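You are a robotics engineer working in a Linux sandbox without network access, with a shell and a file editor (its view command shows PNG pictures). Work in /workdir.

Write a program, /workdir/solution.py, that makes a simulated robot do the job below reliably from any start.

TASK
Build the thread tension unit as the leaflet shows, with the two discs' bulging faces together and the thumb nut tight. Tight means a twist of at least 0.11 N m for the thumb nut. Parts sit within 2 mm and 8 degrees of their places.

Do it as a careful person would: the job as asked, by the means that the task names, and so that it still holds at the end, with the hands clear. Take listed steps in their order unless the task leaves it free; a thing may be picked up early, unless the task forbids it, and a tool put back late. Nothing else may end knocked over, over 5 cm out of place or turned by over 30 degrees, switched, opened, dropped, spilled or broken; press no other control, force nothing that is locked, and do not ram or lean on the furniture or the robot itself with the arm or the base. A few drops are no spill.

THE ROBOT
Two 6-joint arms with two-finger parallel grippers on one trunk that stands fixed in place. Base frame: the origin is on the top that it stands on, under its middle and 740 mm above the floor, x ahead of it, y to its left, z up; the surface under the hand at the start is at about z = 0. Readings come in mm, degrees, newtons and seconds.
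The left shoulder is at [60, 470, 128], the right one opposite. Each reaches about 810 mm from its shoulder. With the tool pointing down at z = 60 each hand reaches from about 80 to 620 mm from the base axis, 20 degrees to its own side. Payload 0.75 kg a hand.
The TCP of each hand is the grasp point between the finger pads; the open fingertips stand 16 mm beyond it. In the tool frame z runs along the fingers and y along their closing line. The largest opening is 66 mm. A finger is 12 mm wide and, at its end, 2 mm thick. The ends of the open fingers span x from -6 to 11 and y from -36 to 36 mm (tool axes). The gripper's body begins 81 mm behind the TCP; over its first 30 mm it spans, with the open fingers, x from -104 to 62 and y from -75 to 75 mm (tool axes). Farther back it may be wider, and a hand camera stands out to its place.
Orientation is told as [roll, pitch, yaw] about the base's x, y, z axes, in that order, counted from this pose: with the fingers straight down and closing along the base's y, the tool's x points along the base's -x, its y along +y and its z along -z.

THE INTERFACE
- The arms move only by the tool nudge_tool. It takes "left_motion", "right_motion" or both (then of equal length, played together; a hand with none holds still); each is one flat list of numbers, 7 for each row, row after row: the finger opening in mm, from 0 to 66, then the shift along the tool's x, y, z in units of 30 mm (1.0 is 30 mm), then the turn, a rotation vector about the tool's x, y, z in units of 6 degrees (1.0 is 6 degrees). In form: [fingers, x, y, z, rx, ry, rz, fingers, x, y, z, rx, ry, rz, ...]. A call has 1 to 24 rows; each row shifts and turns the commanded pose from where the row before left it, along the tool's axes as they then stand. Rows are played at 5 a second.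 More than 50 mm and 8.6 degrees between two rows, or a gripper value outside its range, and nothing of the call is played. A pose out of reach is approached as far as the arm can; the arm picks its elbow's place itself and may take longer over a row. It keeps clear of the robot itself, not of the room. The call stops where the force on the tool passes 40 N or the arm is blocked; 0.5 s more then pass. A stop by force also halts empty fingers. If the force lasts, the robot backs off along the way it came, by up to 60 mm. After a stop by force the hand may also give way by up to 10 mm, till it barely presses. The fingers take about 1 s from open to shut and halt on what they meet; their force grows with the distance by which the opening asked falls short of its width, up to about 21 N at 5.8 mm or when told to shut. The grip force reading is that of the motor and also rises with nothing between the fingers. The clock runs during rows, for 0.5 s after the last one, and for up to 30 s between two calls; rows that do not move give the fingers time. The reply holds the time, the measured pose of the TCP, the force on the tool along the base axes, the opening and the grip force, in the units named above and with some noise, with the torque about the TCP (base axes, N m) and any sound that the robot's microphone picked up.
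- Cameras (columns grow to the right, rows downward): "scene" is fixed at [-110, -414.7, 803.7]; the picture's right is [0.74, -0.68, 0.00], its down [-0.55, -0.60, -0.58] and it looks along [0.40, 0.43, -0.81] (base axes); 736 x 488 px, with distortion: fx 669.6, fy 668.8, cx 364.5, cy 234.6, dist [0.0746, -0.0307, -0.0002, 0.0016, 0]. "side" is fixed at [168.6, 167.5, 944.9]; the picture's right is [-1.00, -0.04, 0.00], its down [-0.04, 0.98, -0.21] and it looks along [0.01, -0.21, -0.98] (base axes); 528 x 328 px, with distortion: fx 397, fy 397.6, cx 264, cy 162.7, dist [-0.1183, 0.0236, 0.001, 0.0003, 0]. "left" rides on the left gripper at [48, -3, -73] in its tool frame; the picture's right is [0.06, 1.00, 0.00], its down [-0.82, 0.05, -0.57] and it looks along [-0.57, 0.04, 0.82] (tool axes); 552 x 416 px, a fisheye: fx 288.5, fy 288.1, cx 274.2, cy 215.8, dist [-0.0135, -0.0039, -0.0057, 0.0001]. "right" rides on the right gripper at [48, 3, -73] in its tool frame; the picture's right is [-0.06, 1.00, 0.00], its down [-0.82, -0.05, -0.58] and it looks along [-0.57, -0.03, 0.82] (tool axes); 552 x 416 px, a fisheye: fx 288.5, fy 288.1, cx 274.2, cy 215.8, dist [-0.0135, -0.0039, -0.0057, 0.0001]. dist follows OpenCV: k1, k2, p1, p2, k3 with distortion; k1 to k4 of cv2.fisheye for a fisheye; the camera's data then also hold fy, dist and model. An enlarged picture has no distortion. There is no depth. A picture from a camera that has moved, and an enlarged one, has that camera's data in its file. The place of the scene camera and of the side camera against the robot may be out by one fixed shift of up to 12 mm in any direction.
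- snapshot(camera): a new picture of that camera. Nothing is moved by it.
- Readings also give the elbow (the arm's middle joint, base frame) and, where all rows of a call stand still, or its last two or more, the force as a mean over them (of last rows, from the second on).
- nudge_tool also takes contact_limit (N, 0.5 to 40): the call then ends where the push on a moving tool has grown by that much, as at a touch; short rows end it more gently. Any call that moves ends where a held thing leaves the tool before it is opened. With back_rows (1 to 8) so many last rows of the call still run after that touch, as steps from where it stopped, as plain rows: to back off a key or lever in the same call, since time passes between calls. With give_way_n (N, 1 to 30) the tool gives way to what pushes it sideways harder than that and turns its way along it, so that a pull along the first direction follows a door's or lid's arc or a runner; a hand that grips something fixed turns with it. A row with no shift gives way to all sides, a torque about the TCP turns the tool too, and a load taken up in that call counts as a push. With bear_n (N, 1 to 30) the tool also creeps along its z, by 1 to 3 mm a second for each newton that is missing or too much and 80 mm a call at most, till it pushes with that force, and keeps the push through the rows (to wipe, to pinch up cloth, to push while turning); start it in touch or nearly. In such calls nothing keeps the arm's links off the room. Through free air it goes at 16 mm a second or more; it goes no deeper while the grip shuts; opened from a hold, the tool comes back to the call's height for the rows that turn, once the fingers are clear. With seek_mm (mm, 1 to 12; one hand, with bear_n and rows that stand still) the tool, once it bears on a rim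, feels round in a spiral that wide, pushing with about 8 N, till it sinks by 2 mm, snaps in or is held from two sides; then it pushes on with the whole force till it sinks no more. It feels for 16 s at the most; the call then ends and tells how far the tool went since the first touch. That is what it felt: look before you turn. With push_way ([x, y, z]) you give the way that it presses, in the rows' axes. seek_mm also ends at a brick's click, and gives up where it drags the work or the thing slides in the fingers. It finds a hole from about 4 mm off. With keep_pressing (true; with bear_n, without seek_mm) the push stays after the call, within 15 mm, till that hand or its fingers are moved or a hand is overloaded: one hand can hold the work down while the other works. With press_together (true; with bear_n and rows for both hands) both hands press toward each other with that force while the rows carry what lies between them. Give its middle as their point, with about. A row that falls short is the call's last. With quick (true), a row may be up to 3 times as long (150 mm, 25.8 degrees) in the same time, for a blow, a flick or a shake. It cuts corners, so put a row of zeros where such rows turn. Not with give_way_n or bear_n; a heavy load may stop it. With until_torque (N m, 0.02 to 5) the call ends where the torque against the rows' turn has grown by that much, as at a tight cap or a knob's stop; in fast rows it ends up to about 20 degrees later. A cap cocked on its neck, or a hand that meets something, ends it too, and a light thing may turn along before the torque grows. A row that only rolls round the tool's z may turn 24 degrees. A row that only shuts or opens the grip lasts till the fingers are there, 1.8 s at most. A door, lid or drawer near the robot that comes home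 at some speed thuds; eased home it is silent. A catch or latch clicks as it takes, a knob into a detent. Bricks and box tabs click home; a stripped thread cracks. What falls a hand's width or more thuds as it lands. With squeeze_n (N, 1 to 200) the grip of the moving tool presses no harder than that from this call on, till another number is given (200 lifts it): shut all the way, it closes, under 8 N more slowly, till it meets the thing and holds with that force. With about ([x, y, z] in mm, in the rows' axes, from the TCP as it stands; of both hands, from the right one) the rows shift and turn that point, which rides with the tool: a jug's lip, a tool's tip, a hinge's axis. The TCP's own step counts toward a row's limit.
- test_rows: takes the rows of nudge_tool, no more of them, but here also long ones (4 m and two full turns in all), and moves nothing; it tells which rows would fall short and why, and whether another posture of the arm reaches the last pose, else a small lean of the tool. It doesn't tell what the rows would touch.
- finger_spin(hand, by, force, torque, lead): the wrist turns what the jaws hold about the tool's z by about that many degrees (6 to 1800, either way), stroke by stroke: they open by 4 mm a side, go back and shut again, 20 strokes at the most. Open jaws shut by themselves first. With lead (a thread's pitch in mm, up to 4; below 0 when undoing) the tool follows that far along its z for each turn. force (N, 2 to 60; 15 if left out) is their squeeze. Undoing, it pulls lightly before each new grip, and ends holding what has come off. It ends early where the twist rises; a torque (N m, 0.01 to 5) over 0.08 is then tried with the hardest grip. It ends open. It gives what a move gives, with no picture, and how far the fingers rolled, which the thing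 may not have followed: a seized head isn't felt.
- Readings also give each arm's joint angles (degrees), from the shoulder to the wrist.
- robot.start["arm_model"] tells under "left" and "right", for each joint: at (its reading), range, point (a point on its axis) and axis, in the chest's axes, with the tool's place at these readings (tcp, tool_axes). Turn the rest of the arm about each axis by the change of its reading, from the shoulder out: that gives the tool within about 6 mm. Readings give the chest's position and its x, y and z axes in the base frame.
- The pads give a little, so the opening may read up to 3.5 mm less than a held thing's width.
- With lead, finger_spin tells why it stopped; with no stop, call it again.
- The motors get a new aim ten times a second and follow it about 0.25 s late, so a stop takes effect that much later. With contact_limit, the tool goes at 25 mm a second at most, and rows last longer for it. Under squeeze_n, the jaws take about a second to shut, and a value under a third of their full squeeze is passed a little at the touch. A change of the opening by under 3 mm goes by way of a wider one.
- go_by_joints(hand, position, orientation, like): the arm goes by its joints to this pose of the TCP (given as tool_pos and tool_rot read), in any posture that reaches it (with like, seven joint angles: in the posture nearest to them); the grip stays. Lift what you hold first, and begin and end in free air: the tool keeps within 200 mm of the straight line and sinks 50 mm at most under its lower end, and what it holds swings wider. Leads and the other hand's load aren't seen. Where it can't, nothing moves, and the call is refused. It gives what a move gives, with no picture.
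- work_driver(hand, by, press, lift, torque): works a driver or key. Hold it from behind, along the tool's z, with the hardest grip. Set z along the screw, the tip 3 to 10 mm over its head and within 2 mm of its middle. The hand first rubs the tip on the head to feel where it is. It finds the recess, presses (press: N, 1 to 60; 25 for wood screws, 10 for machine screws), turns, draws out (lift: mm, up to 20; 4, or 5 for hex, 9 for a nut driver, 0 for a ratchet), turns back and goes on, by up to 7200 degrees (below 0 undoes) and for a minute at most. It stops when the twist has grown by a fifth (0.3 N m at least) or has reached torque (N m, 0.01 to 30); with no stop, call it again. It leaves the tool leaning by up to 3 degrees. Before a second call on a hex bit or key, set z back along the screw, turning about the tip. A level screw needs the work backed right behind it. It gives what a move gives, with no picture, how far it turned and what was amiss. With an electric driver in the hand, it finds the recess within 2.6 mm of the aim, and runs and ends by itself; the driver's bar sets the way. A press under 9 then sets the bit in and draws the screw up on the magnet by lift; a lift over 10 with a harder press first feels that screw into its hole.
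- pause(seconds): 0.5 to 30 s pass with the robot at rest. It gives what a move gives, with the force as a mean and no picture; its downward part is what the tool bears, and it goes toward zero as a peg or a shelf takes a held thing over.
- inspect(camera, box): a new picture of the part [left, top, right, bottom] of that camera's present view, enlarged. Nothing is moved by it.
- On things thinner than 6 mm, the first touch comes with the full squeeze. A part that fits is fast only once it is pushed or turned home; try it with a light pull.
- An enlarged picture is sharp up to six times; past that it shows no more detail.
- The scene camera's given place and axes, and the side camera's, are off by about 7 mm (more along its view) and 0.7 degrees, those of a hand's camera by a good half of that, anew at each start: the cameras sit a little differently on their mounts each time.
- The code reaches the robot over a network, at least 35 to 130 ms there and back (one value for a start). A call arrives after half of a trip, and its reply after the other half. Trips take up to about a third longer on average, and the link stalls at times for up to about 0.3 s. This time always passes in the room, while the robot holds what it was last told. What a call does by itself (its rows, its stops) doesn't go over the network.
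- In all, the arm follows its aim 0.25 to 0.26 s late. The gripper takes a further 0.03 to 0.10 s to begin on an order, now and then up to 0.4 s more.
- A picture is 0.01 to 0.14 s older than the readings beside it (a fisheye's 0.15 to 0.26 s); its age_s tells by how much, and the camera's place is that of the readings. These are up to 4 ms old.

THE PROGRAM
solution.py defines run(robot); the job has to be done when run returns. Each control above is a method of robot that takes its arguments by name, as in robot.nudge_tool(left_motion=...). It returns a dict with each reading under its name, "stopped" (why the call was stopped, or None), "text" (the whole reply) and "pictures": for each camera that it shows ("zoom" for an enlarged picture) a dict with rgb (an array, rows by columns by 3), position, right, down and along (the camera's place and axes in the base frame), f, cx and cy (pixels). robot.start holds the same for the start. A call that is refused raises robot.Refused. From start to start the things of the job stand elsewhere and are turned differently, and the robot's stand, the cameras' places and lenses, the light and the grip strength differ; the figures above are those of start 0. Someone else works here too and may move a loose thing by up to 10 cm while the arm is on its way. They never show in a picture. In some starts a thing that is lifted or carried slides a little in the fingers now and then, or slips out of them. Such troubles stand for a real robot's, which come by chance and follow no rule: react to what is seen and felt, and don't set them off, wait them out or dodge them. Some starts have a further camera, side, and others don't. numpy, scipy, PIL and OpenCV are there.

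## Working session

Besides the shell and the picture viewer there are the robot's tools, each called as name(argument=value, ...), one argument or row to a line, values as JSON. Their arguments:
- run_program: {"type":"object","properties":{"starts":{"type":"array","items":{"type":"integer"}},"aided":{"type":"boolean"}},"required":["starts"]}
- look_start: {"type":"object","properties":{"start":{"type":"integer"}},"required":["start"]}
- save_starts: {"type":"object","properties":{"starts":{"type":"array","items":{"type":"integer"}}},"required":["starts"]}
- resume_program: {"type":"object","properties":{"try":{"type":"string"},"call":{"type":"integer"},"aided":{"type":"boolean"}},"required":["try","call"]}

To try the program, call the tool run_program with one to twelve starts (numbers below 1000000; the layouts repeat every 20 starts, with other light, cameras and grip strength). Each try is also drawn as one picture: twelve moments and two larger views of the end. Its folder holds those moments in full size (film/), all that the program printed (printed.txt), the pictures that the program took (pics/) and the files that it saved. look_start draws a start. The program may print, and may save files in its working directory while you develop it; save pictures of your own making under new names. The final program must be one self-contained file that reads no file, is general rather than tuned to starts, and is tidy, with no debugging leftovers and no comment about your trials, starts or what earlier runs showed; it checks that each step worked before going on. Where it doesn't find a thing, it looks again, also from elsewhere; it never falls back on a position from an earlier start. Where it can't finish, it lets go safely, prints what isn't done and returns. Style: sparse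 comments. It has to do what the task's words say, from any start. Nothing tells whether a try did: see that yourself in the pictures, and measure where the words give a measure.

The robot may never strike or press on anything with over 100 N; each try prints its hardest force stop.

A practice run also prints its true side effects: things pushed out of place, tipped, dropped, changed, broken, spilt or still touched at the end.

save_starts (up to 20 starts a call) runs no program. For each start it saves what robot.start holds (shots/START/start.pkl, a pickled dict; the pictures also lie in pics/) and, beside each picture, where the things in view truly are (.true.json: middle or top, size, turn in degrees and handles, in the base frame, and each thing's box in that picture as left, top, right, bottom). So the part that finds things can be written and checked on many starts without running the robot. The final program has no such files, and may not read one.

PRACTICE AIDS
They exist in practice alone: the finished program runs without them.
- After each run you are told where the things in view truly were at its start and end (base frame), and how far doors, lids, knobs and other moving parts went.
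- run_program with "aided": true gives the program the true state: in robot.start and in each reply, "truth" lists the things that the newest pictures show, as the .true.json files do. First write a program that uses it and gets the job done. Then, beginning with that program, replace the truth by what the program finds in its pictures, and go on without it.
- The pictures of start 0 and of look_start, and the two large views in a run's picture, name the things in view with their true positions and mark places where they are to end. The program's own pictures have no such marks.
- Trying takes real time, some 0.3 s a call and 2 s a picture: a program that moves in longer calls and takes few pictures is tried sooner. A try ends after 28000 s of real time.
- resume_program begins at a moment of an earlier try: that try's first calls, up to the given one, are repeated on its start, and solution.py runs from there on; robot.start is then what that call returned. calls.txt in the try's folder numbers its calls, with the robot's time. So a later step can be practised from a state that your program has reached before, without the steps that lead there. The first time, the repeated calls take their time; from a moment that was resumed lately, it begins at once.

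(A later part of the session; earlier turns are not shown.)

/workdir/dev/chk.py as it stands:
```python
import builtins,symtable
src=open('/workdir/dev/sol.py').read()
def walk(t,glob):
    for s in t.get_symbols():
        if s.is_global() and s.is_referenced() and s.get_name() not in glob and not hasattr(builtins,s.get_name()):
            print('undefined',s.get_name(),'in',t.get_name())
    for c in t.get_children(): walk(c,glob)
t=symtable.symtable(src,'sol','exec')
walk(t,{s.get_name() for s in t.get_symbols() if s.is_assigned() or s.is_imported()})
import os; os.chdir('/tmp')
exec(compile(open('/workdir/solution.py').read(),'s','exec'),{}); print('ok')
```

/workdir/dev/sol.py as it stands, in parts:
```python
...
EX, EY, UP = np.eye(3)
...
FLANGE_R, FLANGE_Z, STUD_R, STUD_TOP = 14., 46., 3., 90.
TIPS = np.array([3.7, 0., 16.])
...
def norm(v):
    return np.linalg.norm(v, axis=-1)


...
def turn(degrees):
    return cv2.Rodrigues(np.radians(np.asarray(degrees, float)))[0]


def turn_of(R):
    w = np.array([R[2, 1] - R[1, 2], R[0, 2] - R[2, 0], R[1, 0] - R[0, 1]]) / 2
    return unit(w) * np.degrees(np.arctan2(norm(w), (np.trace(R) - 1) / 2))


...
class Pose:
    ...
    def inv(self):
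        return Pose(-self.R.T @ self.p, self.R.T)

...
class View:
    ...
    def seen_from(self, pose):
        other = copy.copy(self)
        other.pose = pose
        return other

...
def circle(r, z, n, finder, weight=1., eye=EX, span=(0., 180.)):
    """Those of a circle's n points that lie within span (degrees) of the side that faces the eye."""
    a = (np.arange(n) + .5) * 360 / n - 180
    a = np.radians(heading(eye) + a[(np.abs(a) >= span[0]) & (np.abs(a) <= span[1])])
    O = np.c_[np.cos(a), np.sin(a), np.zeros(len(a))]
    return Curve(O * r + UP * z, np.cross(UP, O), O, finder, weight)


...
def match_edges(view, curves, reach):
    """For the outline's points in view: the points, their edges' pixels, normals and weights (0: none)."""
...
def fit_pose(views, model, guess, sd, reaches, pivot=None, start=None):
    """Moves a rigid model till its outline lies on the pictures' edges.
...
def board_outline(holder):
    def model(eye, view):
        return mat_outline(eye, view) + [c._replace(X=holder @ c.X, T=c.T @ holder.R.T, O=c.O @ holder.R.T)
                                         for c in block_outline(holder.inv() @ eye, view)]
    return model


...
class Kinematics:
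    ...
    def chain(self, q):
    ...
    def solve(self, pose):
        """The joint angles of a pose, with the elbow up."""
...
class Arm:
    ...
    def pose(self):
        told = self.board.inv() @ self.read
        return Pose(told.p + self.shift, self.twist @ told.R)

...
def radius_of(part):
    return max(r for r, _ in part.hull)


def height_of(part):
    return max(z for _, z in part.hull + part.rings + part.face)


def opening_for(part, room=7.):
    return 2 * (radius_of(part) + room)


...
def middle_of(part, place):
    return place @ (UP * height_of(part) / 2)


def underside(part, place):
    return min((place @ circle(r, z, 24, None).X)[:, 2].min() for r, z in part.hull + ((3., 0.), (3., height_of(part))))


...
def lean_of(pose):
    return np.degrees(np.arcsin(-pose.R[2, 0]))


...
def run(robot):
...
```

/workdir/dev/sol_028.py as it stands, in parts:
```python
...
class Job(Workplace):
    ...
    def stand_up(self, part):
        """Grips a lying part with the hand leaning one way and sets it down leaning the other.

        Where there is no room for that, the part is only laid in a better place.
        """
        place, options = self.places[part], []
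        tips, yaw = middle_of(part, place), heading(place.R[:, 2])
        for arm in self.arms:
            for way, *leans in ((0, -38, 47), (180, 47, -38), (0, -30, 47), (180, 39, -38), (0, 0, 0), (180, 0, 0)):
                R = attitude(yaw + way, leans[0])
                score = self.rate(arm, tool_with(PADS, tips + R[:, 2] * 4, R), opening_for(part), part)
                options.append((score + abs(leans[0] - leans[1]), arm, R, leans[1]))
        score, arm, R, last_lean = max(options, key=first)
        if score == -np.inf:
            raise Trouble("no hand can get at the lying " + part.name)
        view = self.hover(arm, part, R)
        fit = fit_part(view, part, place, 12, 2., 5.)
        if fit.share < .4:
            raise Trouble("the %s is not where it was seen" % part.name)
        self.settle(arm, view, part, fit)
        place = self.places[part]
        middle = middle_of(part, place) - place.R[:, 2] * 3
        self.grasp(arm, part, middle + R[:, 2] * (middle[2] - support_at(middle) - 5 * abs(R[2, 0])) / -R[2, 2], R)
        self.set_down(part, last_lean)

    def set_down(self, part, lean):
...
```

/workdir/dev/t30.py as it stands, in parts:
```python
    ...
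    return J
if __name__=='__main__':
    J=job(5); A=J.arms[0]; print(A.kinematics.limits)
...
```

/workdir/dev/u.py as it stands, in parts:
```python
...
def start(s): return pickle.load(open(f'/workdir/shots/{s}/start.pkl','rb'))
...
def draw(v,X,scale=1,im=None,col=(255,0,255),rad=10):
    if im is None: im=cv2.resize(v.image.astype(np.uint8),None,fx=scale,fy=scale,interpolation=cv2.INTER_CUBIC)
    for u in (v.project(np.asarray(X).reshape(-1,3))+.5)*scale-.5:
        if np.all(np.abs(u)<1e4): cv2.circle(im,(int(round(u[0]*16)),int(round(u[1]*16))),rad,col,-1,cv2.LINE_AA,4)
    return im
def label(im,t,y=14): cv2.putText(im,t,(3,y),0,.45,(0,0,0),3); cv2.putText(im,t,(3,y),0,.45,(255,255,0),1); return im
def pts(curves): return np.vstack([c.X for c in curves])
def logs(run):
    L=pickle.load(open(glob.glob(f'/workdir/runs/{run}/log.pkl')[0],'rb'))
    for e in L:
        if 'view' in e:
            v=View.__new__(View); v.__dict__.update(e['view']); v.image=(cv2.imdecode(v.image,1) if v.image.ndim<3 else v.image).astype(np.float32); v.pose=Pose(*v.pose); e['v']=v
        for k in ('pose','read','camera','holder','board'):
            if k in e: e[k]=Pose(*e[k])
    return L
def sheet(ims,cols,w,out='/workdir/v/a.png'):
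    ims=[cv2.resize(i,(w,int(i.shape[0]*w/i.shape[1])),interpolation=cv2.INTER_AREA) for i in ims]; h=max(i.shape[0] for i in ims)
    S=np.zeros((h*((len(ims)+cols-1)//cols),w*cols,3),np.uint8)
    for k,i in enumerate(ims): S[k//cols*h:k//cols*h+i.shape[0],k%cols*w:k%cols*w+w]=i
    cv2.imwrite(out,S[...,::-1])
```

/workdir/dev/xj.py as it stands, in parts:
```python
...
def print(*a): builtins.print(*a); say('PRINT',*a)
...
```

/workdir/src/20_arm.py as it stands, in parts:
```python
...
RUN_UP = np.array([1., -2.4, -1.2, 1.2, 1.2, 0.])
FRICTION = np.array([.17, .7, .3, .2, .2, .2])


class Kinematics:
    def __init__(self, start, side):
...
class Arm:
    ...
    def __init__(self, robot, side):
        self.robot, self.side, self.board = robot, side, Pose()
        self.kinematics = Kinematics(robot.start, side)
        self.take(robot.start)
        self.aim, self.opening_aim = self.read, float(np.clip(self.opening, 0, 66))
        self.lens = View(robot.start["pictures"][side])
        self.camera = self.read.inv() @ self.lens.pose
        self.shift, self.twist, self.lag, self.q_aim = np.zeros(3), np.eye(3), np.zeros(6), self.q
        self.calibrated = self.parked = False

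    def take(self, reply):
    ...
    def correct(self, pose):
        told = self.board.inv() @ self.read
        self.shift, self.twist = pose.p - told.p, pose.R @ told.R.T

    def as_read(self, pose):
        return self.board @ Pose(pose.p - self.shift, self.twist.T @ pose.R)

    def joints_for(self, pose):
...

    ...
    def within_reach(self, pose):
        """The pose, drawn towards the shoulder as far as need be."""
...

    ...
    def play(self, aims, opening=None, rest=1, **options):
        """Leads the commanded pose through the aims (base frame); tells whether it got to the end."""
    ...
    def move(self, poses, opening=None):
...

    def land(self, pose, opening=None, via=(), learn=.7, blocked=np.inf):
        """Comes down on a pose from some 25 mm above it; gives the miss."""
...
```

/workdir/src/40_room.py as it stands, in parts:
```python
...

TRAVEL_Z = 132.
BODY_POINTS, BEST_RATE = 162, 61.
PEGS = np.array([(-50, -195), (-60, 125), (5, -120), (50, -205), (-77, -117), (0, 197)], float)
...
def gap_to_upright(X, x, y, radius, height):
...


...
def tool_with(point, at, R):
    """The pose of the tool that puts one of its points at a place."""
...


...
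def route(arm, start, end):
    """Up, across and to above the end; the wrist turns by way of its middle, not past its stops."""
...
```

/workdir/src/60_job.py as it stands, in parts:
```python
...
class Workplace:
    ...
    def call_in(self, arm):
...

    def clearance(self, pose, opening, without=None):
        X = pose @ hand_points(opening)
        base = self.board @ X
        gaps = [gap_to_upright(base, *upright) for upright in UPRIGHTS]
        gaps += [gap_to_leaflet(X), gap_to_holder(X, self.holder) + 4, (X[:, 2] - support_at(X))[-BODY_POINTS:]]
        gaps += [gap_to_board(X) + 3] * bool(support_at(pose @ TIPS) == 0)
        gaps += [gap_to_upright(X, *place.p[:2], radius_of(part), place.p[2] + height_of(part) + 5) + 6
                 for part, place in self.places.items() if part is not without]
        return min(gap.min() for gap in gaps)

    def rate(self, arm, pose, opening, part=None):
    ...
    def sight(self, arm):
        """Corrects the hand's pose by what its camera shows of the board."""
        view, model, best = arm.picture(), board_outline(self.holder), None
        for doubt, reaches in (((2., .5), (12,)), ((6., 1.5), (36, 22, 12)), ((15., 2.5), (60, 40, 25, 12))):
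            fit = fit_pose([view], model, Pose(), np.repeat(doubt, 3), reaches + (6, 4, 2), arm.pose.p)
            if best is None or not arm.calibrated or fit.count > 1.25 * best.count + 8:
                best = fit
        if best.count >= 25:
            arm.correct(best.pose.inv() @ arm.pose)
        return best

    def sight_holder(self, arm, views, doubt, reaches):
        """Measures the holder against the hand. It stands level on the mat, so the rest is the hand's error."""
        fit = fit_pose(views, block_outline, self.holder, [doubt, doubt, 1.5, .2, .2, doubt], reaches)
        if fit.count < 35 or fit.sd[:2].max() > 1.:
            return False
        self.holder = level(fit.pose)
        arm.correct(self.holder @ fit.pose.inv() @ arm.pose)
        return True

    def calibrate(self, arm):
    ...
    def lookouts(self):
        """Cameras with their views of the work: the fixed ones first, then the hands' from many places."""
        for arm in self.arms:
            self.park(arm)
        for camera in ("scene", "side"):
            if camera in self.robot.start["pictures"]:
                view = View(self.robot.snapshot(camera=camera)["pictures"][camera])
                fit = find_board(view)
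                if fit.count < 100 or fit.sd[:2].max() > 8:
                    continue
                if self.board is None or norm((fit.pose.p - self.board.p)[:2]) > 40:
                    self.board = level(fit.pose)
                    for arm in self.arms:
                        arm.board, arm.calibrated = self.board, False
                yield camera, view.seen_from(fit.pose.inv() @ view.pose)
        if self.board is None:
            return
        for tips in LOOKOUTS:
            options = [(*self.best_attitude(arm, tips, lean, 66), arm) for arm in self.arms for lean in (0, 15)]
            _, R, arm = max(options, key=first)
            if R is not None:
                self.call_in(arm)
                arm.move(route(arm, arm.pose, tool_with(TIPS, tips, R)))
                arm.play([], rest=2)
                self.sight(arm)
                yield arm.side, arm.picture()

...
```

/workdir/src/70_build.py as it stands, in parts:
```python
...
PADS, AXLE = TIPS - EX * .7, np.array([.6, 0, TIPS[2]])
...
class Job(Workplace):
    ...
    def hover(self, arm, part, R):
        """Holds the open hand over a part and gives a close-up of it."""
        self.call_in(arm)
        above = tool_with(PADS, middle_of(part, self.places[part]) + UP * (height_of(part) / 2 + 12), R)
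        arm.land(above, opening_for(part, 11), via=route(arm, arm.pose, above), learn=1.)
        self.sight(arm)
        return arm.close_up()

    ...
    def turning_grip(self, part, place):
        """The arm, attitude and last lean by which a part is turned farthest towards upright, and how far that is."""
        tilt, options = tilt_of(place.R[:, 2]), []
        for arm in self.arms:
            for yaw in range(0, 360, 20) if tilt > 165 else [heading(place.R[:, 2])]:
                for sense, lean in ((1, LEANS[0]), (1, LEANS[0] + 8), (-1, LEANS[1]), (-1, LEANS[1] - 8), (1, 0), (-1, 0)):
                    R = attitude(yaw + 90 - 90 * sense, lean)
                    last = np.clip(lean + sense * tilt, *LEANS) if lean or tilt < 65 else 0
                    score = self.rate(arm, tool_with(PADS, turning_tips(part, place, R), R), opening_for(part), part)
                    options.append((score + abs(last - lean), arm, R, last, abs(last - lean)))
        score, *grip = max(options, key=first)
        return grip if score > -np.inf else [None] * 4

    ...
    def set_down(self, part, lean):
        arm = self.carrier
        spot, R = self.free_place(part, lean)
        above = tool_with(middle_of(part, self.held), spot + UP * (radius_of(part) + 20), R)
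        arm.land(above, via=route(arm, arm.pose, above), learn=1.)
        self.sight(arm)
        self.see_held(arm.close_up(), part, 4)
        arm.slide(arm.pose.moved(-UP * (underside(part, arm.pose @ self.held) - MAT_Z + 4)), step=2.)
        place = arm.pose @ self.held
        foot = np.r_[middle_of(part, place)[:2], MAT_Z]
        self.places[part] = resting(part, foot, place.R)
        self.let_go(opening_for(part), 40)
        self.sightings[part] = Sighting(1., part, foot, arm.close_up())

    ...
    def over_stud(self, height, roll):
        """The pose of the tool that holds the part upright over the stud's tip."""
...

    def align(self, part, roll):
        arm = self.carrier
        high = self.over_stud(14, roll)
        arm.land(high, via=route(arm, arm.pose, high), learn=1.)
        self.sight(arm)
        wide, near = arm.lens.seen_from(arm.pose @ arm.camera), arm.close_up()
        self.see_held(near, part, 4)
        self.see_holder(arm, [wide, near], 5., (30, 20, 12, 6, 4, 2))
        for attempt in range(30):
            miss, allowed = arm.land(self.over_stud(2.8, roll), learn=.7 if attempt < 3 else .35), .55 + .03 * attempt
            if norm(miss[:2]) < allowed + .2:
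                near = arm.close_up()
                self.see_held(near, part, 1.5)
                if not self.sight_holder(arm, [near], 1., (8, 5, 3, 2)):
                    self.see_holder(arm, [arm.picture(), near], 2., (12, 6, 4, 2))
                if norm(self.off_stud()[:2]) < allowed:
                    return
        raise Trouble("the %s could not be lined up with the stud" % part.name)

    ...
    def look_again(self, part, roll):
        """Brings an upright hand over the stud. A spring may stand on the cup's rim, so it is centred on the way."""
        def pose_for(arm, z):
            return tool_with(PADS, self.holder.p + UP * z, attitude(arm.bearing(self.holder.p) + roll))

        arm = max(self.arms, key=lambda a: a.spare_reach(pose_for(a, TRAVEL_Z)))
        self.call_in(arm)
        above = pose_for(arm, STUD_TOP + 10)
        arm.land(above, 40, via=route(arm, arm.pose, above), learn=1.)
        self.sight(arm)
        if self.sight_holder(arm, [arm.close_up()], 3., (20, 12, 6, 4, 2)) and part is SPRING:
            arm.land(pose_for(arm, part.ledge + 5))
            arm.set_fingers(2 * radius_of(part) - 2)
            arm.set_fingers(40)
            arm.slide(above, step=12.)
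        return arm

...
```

View /workdir/v/a.png

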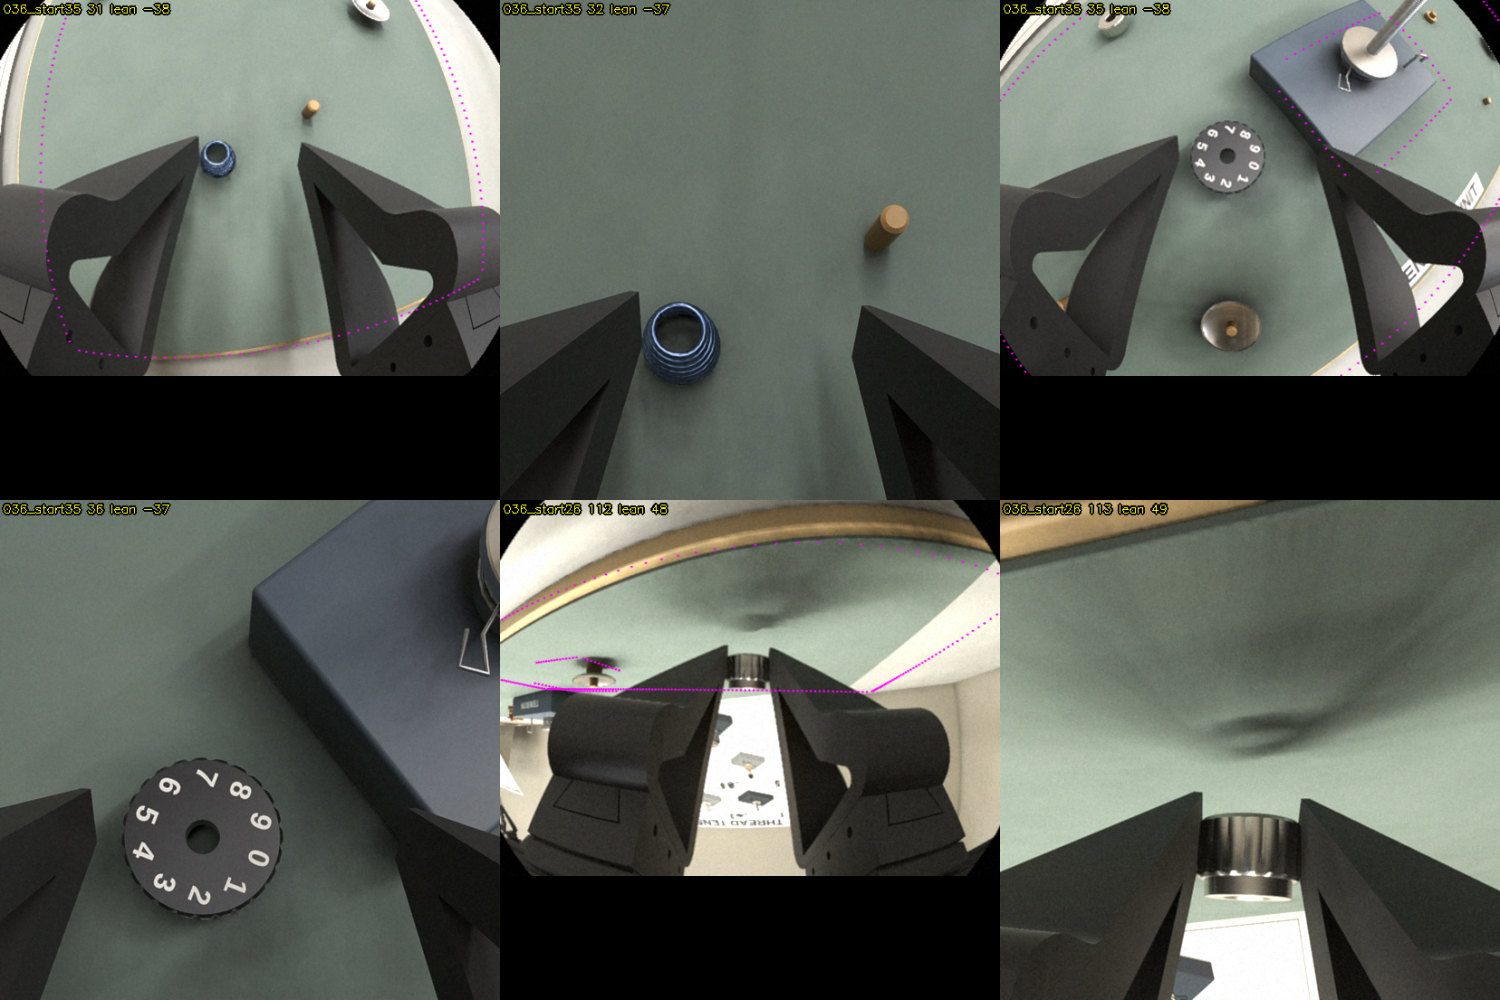

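```bash
cd /workdir/dev && cat > t32.py <<'E'
from u import *
from multiprocessing import Pool
def work(run):
    L=logs(run); n=int(run.split('start')[1]); st=start(n%20); out=[]
    for k,e in enumerate(L):
        if e.get('kind')!='wide': continue
        v=e['v']; model=board_outline(e['holder']); fits=[]
        for w in [np.zeros(3)]+[s*4*a for a in np.eye(3) for s in (1,-1)]:
          for piv in ([0,0,200.],) if w.any() else ([0,0,0.],):
            c=e['pose'].p+np.array(piv); R=turn(w); S=Pose(c-R@c,R)
            fits.append(fit_pose([v],model,Pose(),np.repeat((15.,3.5),3),(40,25,12,6,4,2),e['pose'].p,start=S))
        best=None
        for doubt, reaches in (((2., .5), (12,)), ((6., 1.5), (36, 22, 12)), ((15., 2.5), (60, 40, 25, 12))):
            fit = fit_pose([v], model, Pose(), np.repeat(doubt, 3), reaches + (6, 4, 2), e['pose'].p); fits.append(fit)
            if best is None or fit.count > 1.25 * best.count + 8: best = fit
        b=max(fits,key=lambda f:f.count)
        pk=lambda P:(P.p,P.R)
        out.append(dict(k=k,side=e['side'],read=pk(e['read']),board=pk(e['board']),prior=pk(e['pose']),true=pk(b.pose.inv()@e['pose']),got=pk(best.pose.inv()@e['pose']),n=b.count,n0=best.count,sd=b.sd,step=e['step']))
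    return run,out
if __name__=='__main__':
    runs=['036_start%d'%s for s in (22,24,26,35,36)]+['025_start%d'%s for s in (41,43,44,46,53)]
    with Pool(4) as p: D=dict(p.map(work,runs))
    pickle.dump(D,open('/tmp/sights.pkl','wb'))
    for r,o in D.items(): print(r,len(o),[(d['k'],int(d['n0']),int(d['n']),int(norm(d['true'][0]-d['got'][0]))) for d in o if d['n']>1.25*d['n0']+8])
E
nproc; time python3 t32.py
```

```text
2
036_start22 37 []
036_start24 22 [(14, 15, 27, 7), (38, 20, 43, 4)]
036_start26 31 [(50, 52, 74, 9)]
036_start35 32 []
036_start36 37 []
025_start41 19 []
025_start43 16 []
025_start44 16 []
025_start46 16 []
025_start53 18 []
real	0m46.188s
user	1m27.862s
sys	0m2.669s
```

```bash
cd /workdir/dev && cat > t31.py <<'E'
from u import *
D=pickle.load(open('/tmp/sights.pkl','rb')); ims=[]
for run,ks in (('036_start35',(31,35)),('036_start26',(112,)),('036_start24',(38,81,83))):
    L=logs(run)
    for k in ks:
        e=L[k]; d=[d for d in D[run] if d['k']==k][0]; v=e['v'].seen_from(Pose(*d['got'])@e['camera'])
        C=board_outline(e['holder'])(v.pose.p,v); im=draw(v,pts(C),1)
        X,U,N,W=match_edges(v,C,12)
        for u_ in U[W>0]: cv2.circle(im,(int(u_[0]),int(u_[1])),1,(255,0,0),-1)
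        ims.append(label(im,'%s %d lean %.0f n %d'%(run,k,lean_of(e['pose']),d['n0'])))
sheet(ims,3,520)
E
python3 t31.py
```

```text
(no output)
```

View /workdir/v/a.png

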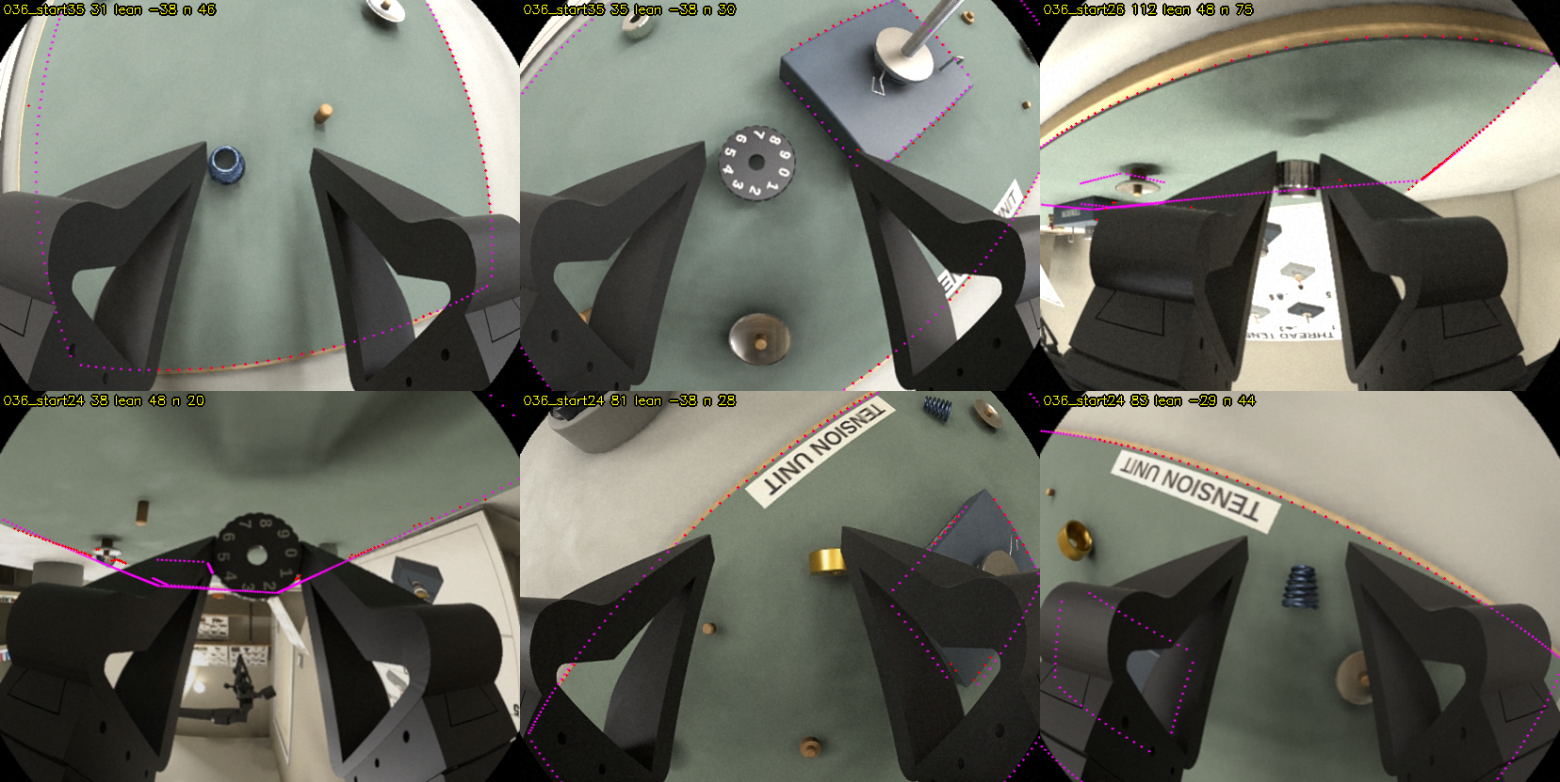

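```bash
cd /workdir/dev && cat > t33.py <<'E'
from u import *
D=pickle.load(open('/tmp/sights.pkl','rb'))
def regress(K,q,B,sag):
    tool,J=K.chain(q); Rb=B.R.T; p=B.inv()@tool.p
    A=np.vstack([Rb@J[:3],Rb@J[3:]])
    cols=[A,np.eye(6)[:,:3],np.r_[np.radians(np.cross(UP,p)),UP][:,None],np.vstack([np.zeros((3,3)),Rb@tool.R]),A[:,[1,2,3,4]]*(J[2,[1,2,3,4]]/7)]
    return np.hstack(cols),np.r_[[2.]*6,8,8,2,1,.5,.5,.5,[sag]*4]
for sag in (.01,.7):
  res=[]
  for run,o in D.items():
    st=start(int(run.split('start')[1])%20)
    for side in ('left','right'):
        K=Kinematics(st,side); H=None; last=None
        for d in o:
            if d['side']!=side: continue
            B,read,true=Pose(*d['board']),Pose(*d['read']),Pose(*d['true']); told=B.inv()@read
            try: q=K.solve(read)
            except Trouble: continue
            A,sd=regress(K,q,B,sag); e=np.r_[true.p-told.p,turn_of(true.R@told.R.T)]
            if H is None: H=np.diag(1/sd**2); g=np.zeros(len(sd))
            th=np.linalg.solve(H,g)
            good=d['n']>55 and d['sd'][:3].max()<1.3
            if good and last is not None:
                P=Pose(*d['prior']); e0=np.r_[P.p-told.p,turn_of(P.R@told.R.T)]
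                f=lambda x:[norm(x[:2]),abs(x[2]),norm(x[3:])]
                res.append(f(e-e0)+f(e-A@th)+f(e-(last[0]+(A-last[1])@th))+[run[:3]=='036'])
            if d['n']>=40:
                W=np.diag(1/(2*d['sd']**2*(1 if good else 4)+np.r_[.7,.7,.7,.15,.15,.15]**2)); H=H+A.T@W@A; g=g+A.T@W@e
                if good: last=e,A
  res=np.array(res,float)
  for m in (0,1):
    r=res[res[:,-1]==m,:-1]; print('sag',sag,'leaned' if m else 'normal',len(r)); print(np.percentile(r,[50,90,100],axis=0))
E
python3 t33.py
```

```text
sag 0.01 normal 40
[[ 1.73  0.78  0.66  1.67  0.34  0.27  1.34  0.26  0.28]
 [ 4.72  2.62  1.81  5.16  1.25  0.66  5.04  2.66  1.13]
 [17.01 22.24  2.49 20.79 18.32  5.69 21.7  20.4   5.63]]
sag 0.01 leaned 24
[[ 2.89  2.7   1.82  1.59  0.95  0.55  1.42  1.14  0.52]
 [14.8  10.34  4.75  3.16  1.87  1.18  3.15  2.07  1.56]
 [23.35 12.13  6.18  6.09  2.97  1.77  6.86  3.15  1.91]]
sag 0.7 normal 40
[[ 1.73  0.78  0.66  1.69  0.25  0.27  1.32  0.31  0.28]
 [ 4.72  2.62  1.81  5.03  1.18  0.66  4.9   2.6   1.17]
 [17.01 22.24  2.49 20.81 18.24  5.5  21.72 20.4   5.37]]
sag 0.7 leaned 24
[[ 2.89  2.7   1.82  1.6   0.94  0.56  1.5   1.18  0.51]
 [14.8  10.34  4.75  3.12  2.06  1.17  3.11  2.08  1.51]
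 [23.35 12.13  6.18  6.13  2.92  1.76  6.93  3.14  1.82]]
```

```bash
cd /workdir && python3 - <<'E'
def sub(f,a,b,n=1):
    s=open(f).read(); assert s.count(a)==n,(f,a,s.count(a)); open(f,'w').write(s.replace(a,b))
sub('src/20_arm.py','''FRICTION = np.array([.17, .7, .3, .2, .2, .2])
''','''FRICTION = np.array([.17, .7, .3, .2, .2, .2])
# How far out the joints' readings, the board's place and turn, and the camera's mount may be.
FAULTS = np.array([2., 2., 2., 2., 2., 2., 8., 8., 2., 1., .5, .5, .5])
''')
sub('src/20_arm.py','''        self.calibrated = self.parked = False
''','''        self.calibrated, self.parked, self.errors = False, False, []
''')
sub('src/20_arm.py','''    def as_read(self, pose):''','''    def error_terms(self, q):
        """What each of the faults adds to the hand's shift and twist in a posture."""
        tool, J = self.kinematics.chain(q)
        tool, back, none = self.board.inv() @ tool, self.board.R.T, np.zeros((3, 3))
        return np.vstack([np.c_[back @ J[:3], np.eye(3), np.radians(np.cross(UP, tool.p)), none],
                          np.c_[back @ J[3:], none, UP, tool.R]])

    def remember_error(self, sd):
        doubt = np.hypot(1.5 * sd, np.repeat([.7, .15], 3))
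        self.errors.append(np.c_[self.error_terms(self.q), np.r_[self.shift, turn_of(self.twist)]] / doubt[:, None])

    def expect_error(self, pose):
        """Takes on the error that the hand is likely to have at a pose, going by those seen elsewhere."""
        if self.errors:
            seen = np.vstack(self.errors)
            terms, errors = seen[:, :-1], seen[:, -1]
            faults = np.linalg.solve(terms.T @ terms + np.diag(FAULTS ** -2), terms.T @ errors)
            error = self.error_terms(self.joints_for(self.within_reach(pose))) @ faults
            self.shift, self.twist = error[:3], turn(error[3:])

    def as_read(self, pose):''')
sub('src/60_job.py','''            arm.correct(best.pose.inv() @ arm.pose)
        return best
''','''            arm.correct(best.pose.inv() @ arm.pose)
        if best.count >= 45:
            arm.remember_error(best.sd * (1 if best.count > 55 and best.sd[:3].max() < 1.3 else 2.5))
        return best

    def visit(self, arm, pose, opening=None):
        """Brings a hand to a pose from wherever it is, and finds where it has truly got to."""
        self.call_in(arm)
        arm.expect_error(pose)
        arm.land(arm.within_reach(pose), opening, via=route(arm, arm.pose, pose), learn=1.)
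        self.sight(arm)
''')
sub('src/60_job.py','''arm.board, arm.calibrated = self.board, False''','''arm.board, arm.calibrated, arm.errors = self.board, False, []''')
sub('src/60_job.py','''                self.call_in(arm)
                arm.move(route(arm, arm.pose, tool_with(TIPS, tips, R)))
                arm.play([], rest=2)
                self.sight(arm)
''','''                self.visit(arm, tool_with(TIPS, tips, R))
''')
sub('src/60_job.py','''                 for part, place in self.places.items() if part is not without]
''','''                 for part, place in self.places.items() if part is not without]
        gaps += [gap_to_upright(X, *peg, 5, PEG_TOP) + 6 for peg in PEGS if norm(peg - (pose @ TIPS)[:2]) > 16]
''')
sub('src/40_room.py','''TRAVEL_Z = 132.
''','''TRAVEL_Z, PEG_TOP = 132., 30.
''')
sub('src/70_build.py','''        self.call_in(arm)
        above = tool_with(PADS, middle_of(part, self.places[part]) + UP * (height_of(part) / 2 + 12), R)
        arm.land(above, opening_for(part, 11), via=route(arm, arm.pose, above), learn=1.)
        self.sight(arm)
''','''        place = self.places[part]
        middle = middle_of(part, place)
        top = middle + UP * (middle[2] - underside(part, place))
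        self.visit(arm, tool_with(PADS, top + UP * 12, R), opening_for(part, 11))
''')
sub('src/70_build.py','''        above = tool_with(middle_of(part, self.held), spot + UP * (radius_of(part) + 20), R)
        arm.land(above, via=route(arm, arm.pose, above), learn=1.)
        self.sight(arm)
''','''        self.visit(arm, tool_with(middle_of(part, self.held), spot + UP * (radius_of(part) + 20), R))
''')
sub('src/70_build.py','''        high = self.over_stud(14, roll)
        arm.land(high, via=route(arm, arm.pose, high), learn=1.)
        self.sight(arm)
''','''        self.visit(arm, self.over_stud(14, roll))
''')
sub('src/70_build.py','''        self.call_in(arm)
        above = pose_for(arm, STUD_TOP + 10)
        arm.land(above, 40, via=route(arm, arm.pose, above), learn=1.)
        self.sight(arm)
''','''        above = pose_for(arm, STUD_TOP + 10)
        self.visit(arm, above, 40)
''')
sub('src/70_build.py','''options.append((score + abs(last - lean), arm, R, last, abs(last - lean)))''','''options.append((score + .3 * abs(last - lean), arm, R, last, abs(last - lean)))''')
E
python3 dev/build.py && python3 dev/chk.py
cd dev && cat > t34.py <<'E'
from u import *
ims=[]; seen={}
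for s in (22,24,26,35,36):
    L=logs('036_start%d'%s)
    for k,e in enumerate(L):
        if 'true' in e:
            t=e['true'][-1][2] if e['part']!='spring' else [x for x in e['true']][-1][2]
            key=(e['part'],t); seen[key]=seen.get(key,0)+1
            if seen[key] in (1,4): 
                im=e['v'].image.astype(np.uint8); h=im.shape[0]; ims.append((key,label(im[h//6:h*5//6,h//6:h*5//6].copy(),'%d #%d %s %s'%(s,k,*key))))
print(seen); sheet([i for _,i in sorted(ims,key=lambda x:x[0])],6,270)
E
python3 t34.py
```

```text
ok
{('spring cup', 90): 9, ('spring', 103): 11, ('dial', 180): 5, ('thumb nut', 90): 10, ('spring cup', 180): 4, ('spring', 180): 4, ('dial', 90): 8, ('thumb nut', 180): 4, ('spring cup', 91): 1, ('spring cup', 0): 2}
```

View /workdir/v/a.png

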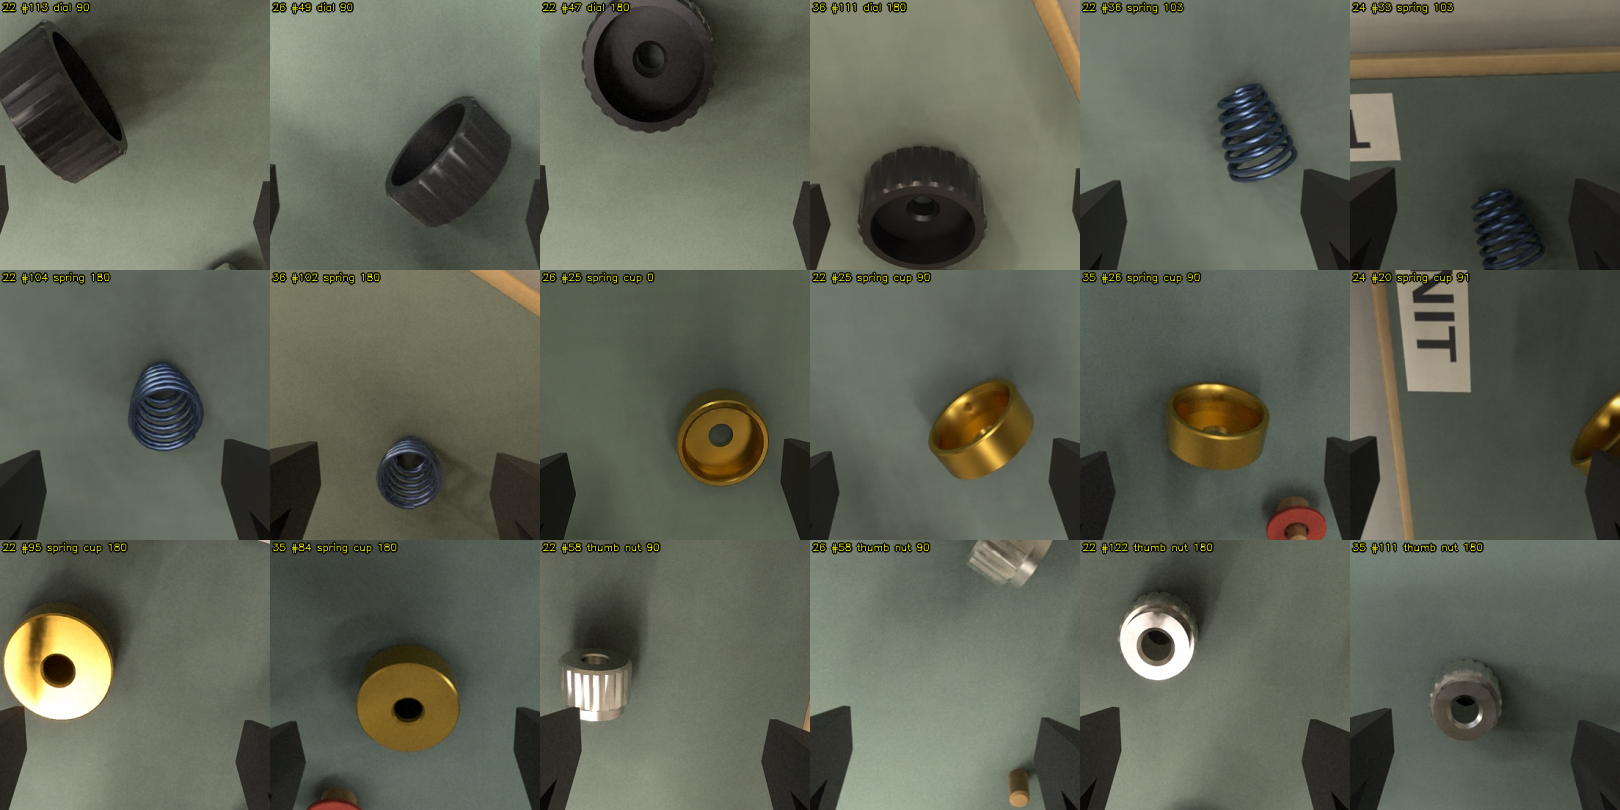

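```bash
cd /workdir && wc -l src/*.py && cat src/60_job.py
```

```text
  382 src/10_views.py
  226 src/20_arm.py
  162 src/30_parts.py
   80 src/40_room.py
  158 src/50_search.py
  180 src/60_job.py
  413 src/70_build.py
 1601 total
# ---------------------------------------------------------------- the workplace

class Workplace:
    """Knows where things are, and leads the hands among them."""

    def __init__(self, robot):
        self.robot = robot
        self.arms = [Arm(robot, side) for side in ("left", "right")]
        self.board, self.holder = None, Pose()
        self.loose, self.places, self.sightings = list(PARTS), {}, {}
        self.refuted, self.failed_grips = [], []

    def park(self, arm):
        if not arm.parked:
            shoulder = arm.kinematics.shoulder
            home = arm.board.inv() @ Pose([shoulder[0] + 270, shoulder[1], 250.], attitude(0))
            arm.move(route(arm, arm.pose, home))
            arm.parked = True

    def call_in(self, arm):
        for other in self.arms:
            if other is not arm:
                self.park(other)
        if not arm.calibrated:
            self.calibrate(arm)

    def clearance(self, pose, opening, without=None):
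        X = pose @ hand_points(opening)
        base = self.board @ X
        gaps = [gap_to_upright(base, *upright) for upright in UPRIGHTS]
        gaps += [gap_to_leaflet(X), gap_to_holder(X, self.holder) + 4, (X[:, 2] - support_at(X))[-BODY_POINTS:]]
        gaps += [gap_to_board(X) + 3] * bool(support_at(pose @ TIPS) == 0)
        gaps += [gap_to_upright(X, *place.p[:2], radius_of(part), place.p[2] + height_of(part) + 5) + 6
                 for part, place in self.places.items() if part is not without]
        gaps += [gap_to_upright(X, *peg, 5, PEG_TOP) + 6 for peg in PEGS if norm(peg - (pose @ TIPS)[:2]) > 16]
        return min(gap.min() for gap in gaps)

    def rate(self, arm, pose, opening, part=None):
        """A score for the room and the reach that a hand has at a pose and on its way down to it."""
        spare = min(arm.spare_reach(raised(pose)), arm.spare_reach(pose))
        if spare < 8:
            return -np.inf
        room = min(self.clearance(p, opening, part) for p in (pose, pose.moved(UP * 25), raised(pose)))
        if room < 2 or not (arm.reaches(pose) and arm.reaches(raised(pose))):
            return -np.inf
        failures = sum(norm(p.p - pose.p) < 30 and norm(turn_of(p.R @ pose.R.T)) < 20 for p in self.failed_grips)
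        return 3 * min(room, 10) + min(room, 22) + .3 * min(spare, 30) - 15 * failures

    def best_attitude(self, arm, tips, lean, opening, part=None):
        best, bearing = (-np.inf, None), arm.bearing(tips)
        for roll in sorted(wrapped(np.arange(0, 360, 15) - bearing), key=abs):
            if best[0] < BEST_RATE - abs(roll) / 25:
                R = attitude(bearing + roll, lean)
                score = self.rate(arm, tool_with(TIPS, tips, R), opening, part) - abs(roll) / 25
                best = max(best, (score, R), key=first)
        return best

    def plan(self, part, tips):
        """The arm and attitude for a pick, and whether that arm can go on to the stud with it."""
        options = []
        for arm in self.arms:
            for lean in (0, 10, 18, 26, -12, -22):
                score, R = self.best_attitude(arm, tips, lean, opening_for(part), part)
                if R is not None:
                    at_stud = tool_with(TIPS, self.holder.p, attitude(arm.bearing(self.holder.p), lean))
                    spare = arm.spare_reach(raised(at_stud))
                    onward = spare > 8 and (part is not NUT or lean == 0)
                    score += .4 * min(spare, 32) if onward else -100
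                    options.append((score - .55 * abs(lean), arm, R, onward))
        if not options:
            raise Trouble("no hand can get at the " + part.name)
        return max(options, key=first)[1:]

    def sight(self, arm):
        """Corrects the hand's pose by what its camera shows of the board."""
        view, model, best = arm.picture(), board_outline(self.holder), None
        for doubt, reaches in (((2., .5), (12,)), ((6., 1.5), (36, 22, 12)), ((15., 2.5), (60, 40, 25, 12))):
            fit = fit_pose([view], model, Pose(), np.repeat(doubt, 3), reaches + (6, 4, 2), arm.pose.p)
            if best is None or not arm.calibrated or fit.count > 1.25 * best.count + 8:
                best = fit
        if best.count >= 25:
            arm.correct(best.pose.inv() @ arm.pose)
        if best.count >= 45:
            arm.remember_error(best.sd * (1 if best.count > 55 and best.sd[:3].max() < 1.3 else 2.5))
        return best

    def visit(self, arm, pose, opening=None):
        """Brings a hand to a pose from wherever it is, and finds where it has truly got to."""
        self.call_in(arm)
        arm.expect_error(pose)
        arm.land(arm.within_reach(pose), opening, via=route(arm, arm.pose, pose), learn=1.)
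        self.sight(arm)

    def sight_holder(self, arm, views, doubt, reaches):
        """Measures the holder against the hand. It stands level on the mat, so the rest is the hand's error."""
        fit = fit_pose(views, block_outline, self.holder, [doubt, doubt, 1.5, .2, .2, doubt], reaches)
        if fit.count < 35 or fit.sd[:2].max() > 1.:
            return False
        self.holder = level(fit.pose)
        arm.correct(self.holder @ fit.pose.inv() @ arm.pose)
        return True

    def calibrate(self, arm):
        """Finds where the hand truly is, and where its fingertips are before its camera."""
        side, measured = np.sign(arm.kinematics.shoulder[1]), False
        for x, y, z in ((-20, 150, 140), (-20, 80, 150), (30, 190, 140), (-40, 230, 140), (0, 120, 170)):
            tips = np.array([x, side * y, z], float)
            pose = tool_with(TIPS, tips, attitude(arm.bearing(tips)))
            if not arm.reaches(pose):
                continue
            arm.move(route(arm, arm.pose, pose), opening=45)
            arm.set_fingers(45)
            if not measured:
                fit = find_fingertips(arm.close_up().seen_from(arm.camera), arm.opening)
                measured = fit.share > .55
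                if measured:
                    arm.camera = arm.camera.moved(TIPS - fit.pose.p)
            fit = self.sight(arm)
            if measured and fit.count > 80 and fit.sd[:3].max() < 2.5:
                arm.calibrated = True
                return
        raise Trouble("the %s hand could not find its bearings" % arm.side)

    def lookouts(self):
        """Cameras with their views of the work: the fixed ones first, then the hands' from many places."""
        for arm in self.arms:
            self.park(arm)
        for camera in ("scene", "side"):
            if camera in self.robot.start["pictures"]:
                view = View(self.robot.snapshot(camera=camera)["pictures"][camera])
                fit = find_board(view)
                if fit.count < 100 or fit.sd[:2].max() > 8:
                    continue
                if self.board is None or norm((fit.pose.p - self.board.p)[:2]) > 40:
                    self.board = level(fit.pose)
                    for arm in self.arms:
                        arm.board, arm.calibrated, arm.errors = self.board, False, []
                yield camera, view.seen_from(fit.pose.inv() @ view.pose)
        if self.board is None:
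            return
        for tips in LOOKOUTS:
            options = [(*self.best_attitude(arm, tips, lean, 66), arm) for arm in self.arms for lean in (0, 15)]
            _, R, arm = max(options, key=first)
            if R is not None:
                self.visit(arm, tool_with(TIPS, tips, R))
                yield arm.side, arm.picture()

    def enlarged(self, camera, view, box):
        return View(self.robot.inspect(camera=camera, box=box)["pictures"]["zoom"], view).seen_from(view.pose)

    def locate_holder(self, camera, view):
        guess = find_holder(view)
        if guess is None:
            return False
        near = self.enlarged(camera, view, box_around(view, guess.p + UP * 25, 90))
        guesses = [guess @ Pose(shift, turn(UP * yaw)) for shift in grid([-8, 8], [-8, 8], [0]) for yaw in (0, 90)]
        fits = [fit_pose([near], holder_outline, g, [8, 8, .5, .1, .1, 8], (30, 20, 12, 6, 4, 2)) for g in guesses]
        fit = max(fits, key=lambda f: f.share + .05 * (norm(f.pose.p - self.holder.p) < 5))
        if fit.share > .35:
            self.holder = level(fit.pose)
        return fit.share > .35

    def survey(self, wanted):
        """Looks from one place after another till the holder and the wanted parts are surely found."""
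        found, chosen, holder_found = [], {}, False
        for camera, view in self.lookouts():
            holder_found = holder_found or self.locate_holder(camera, view)
            if wanted:
                area = search_area()
                area = area[norm(area - view.pose.p) < (330 if view.lens == "fisheye" else np.inf)]
                for box in tiles(view, area):
                    tile = self.enlarged(camera, view, box)
                    found += find_parts(tile, area_of(tile, area), self.holder)
                chosen = allot(self.loose, found, self.refuted)
                self.sightings.update(chosen)
                self.places.update({part: Pose(sighting.place) for part, sighting in chosen.items()})
            if holder_found and all(part in chosen and chosen[part].score > .6 for part in wanted):
                return
        if not holder_found:
            raise Trouble("the holder is not to be seen")
```

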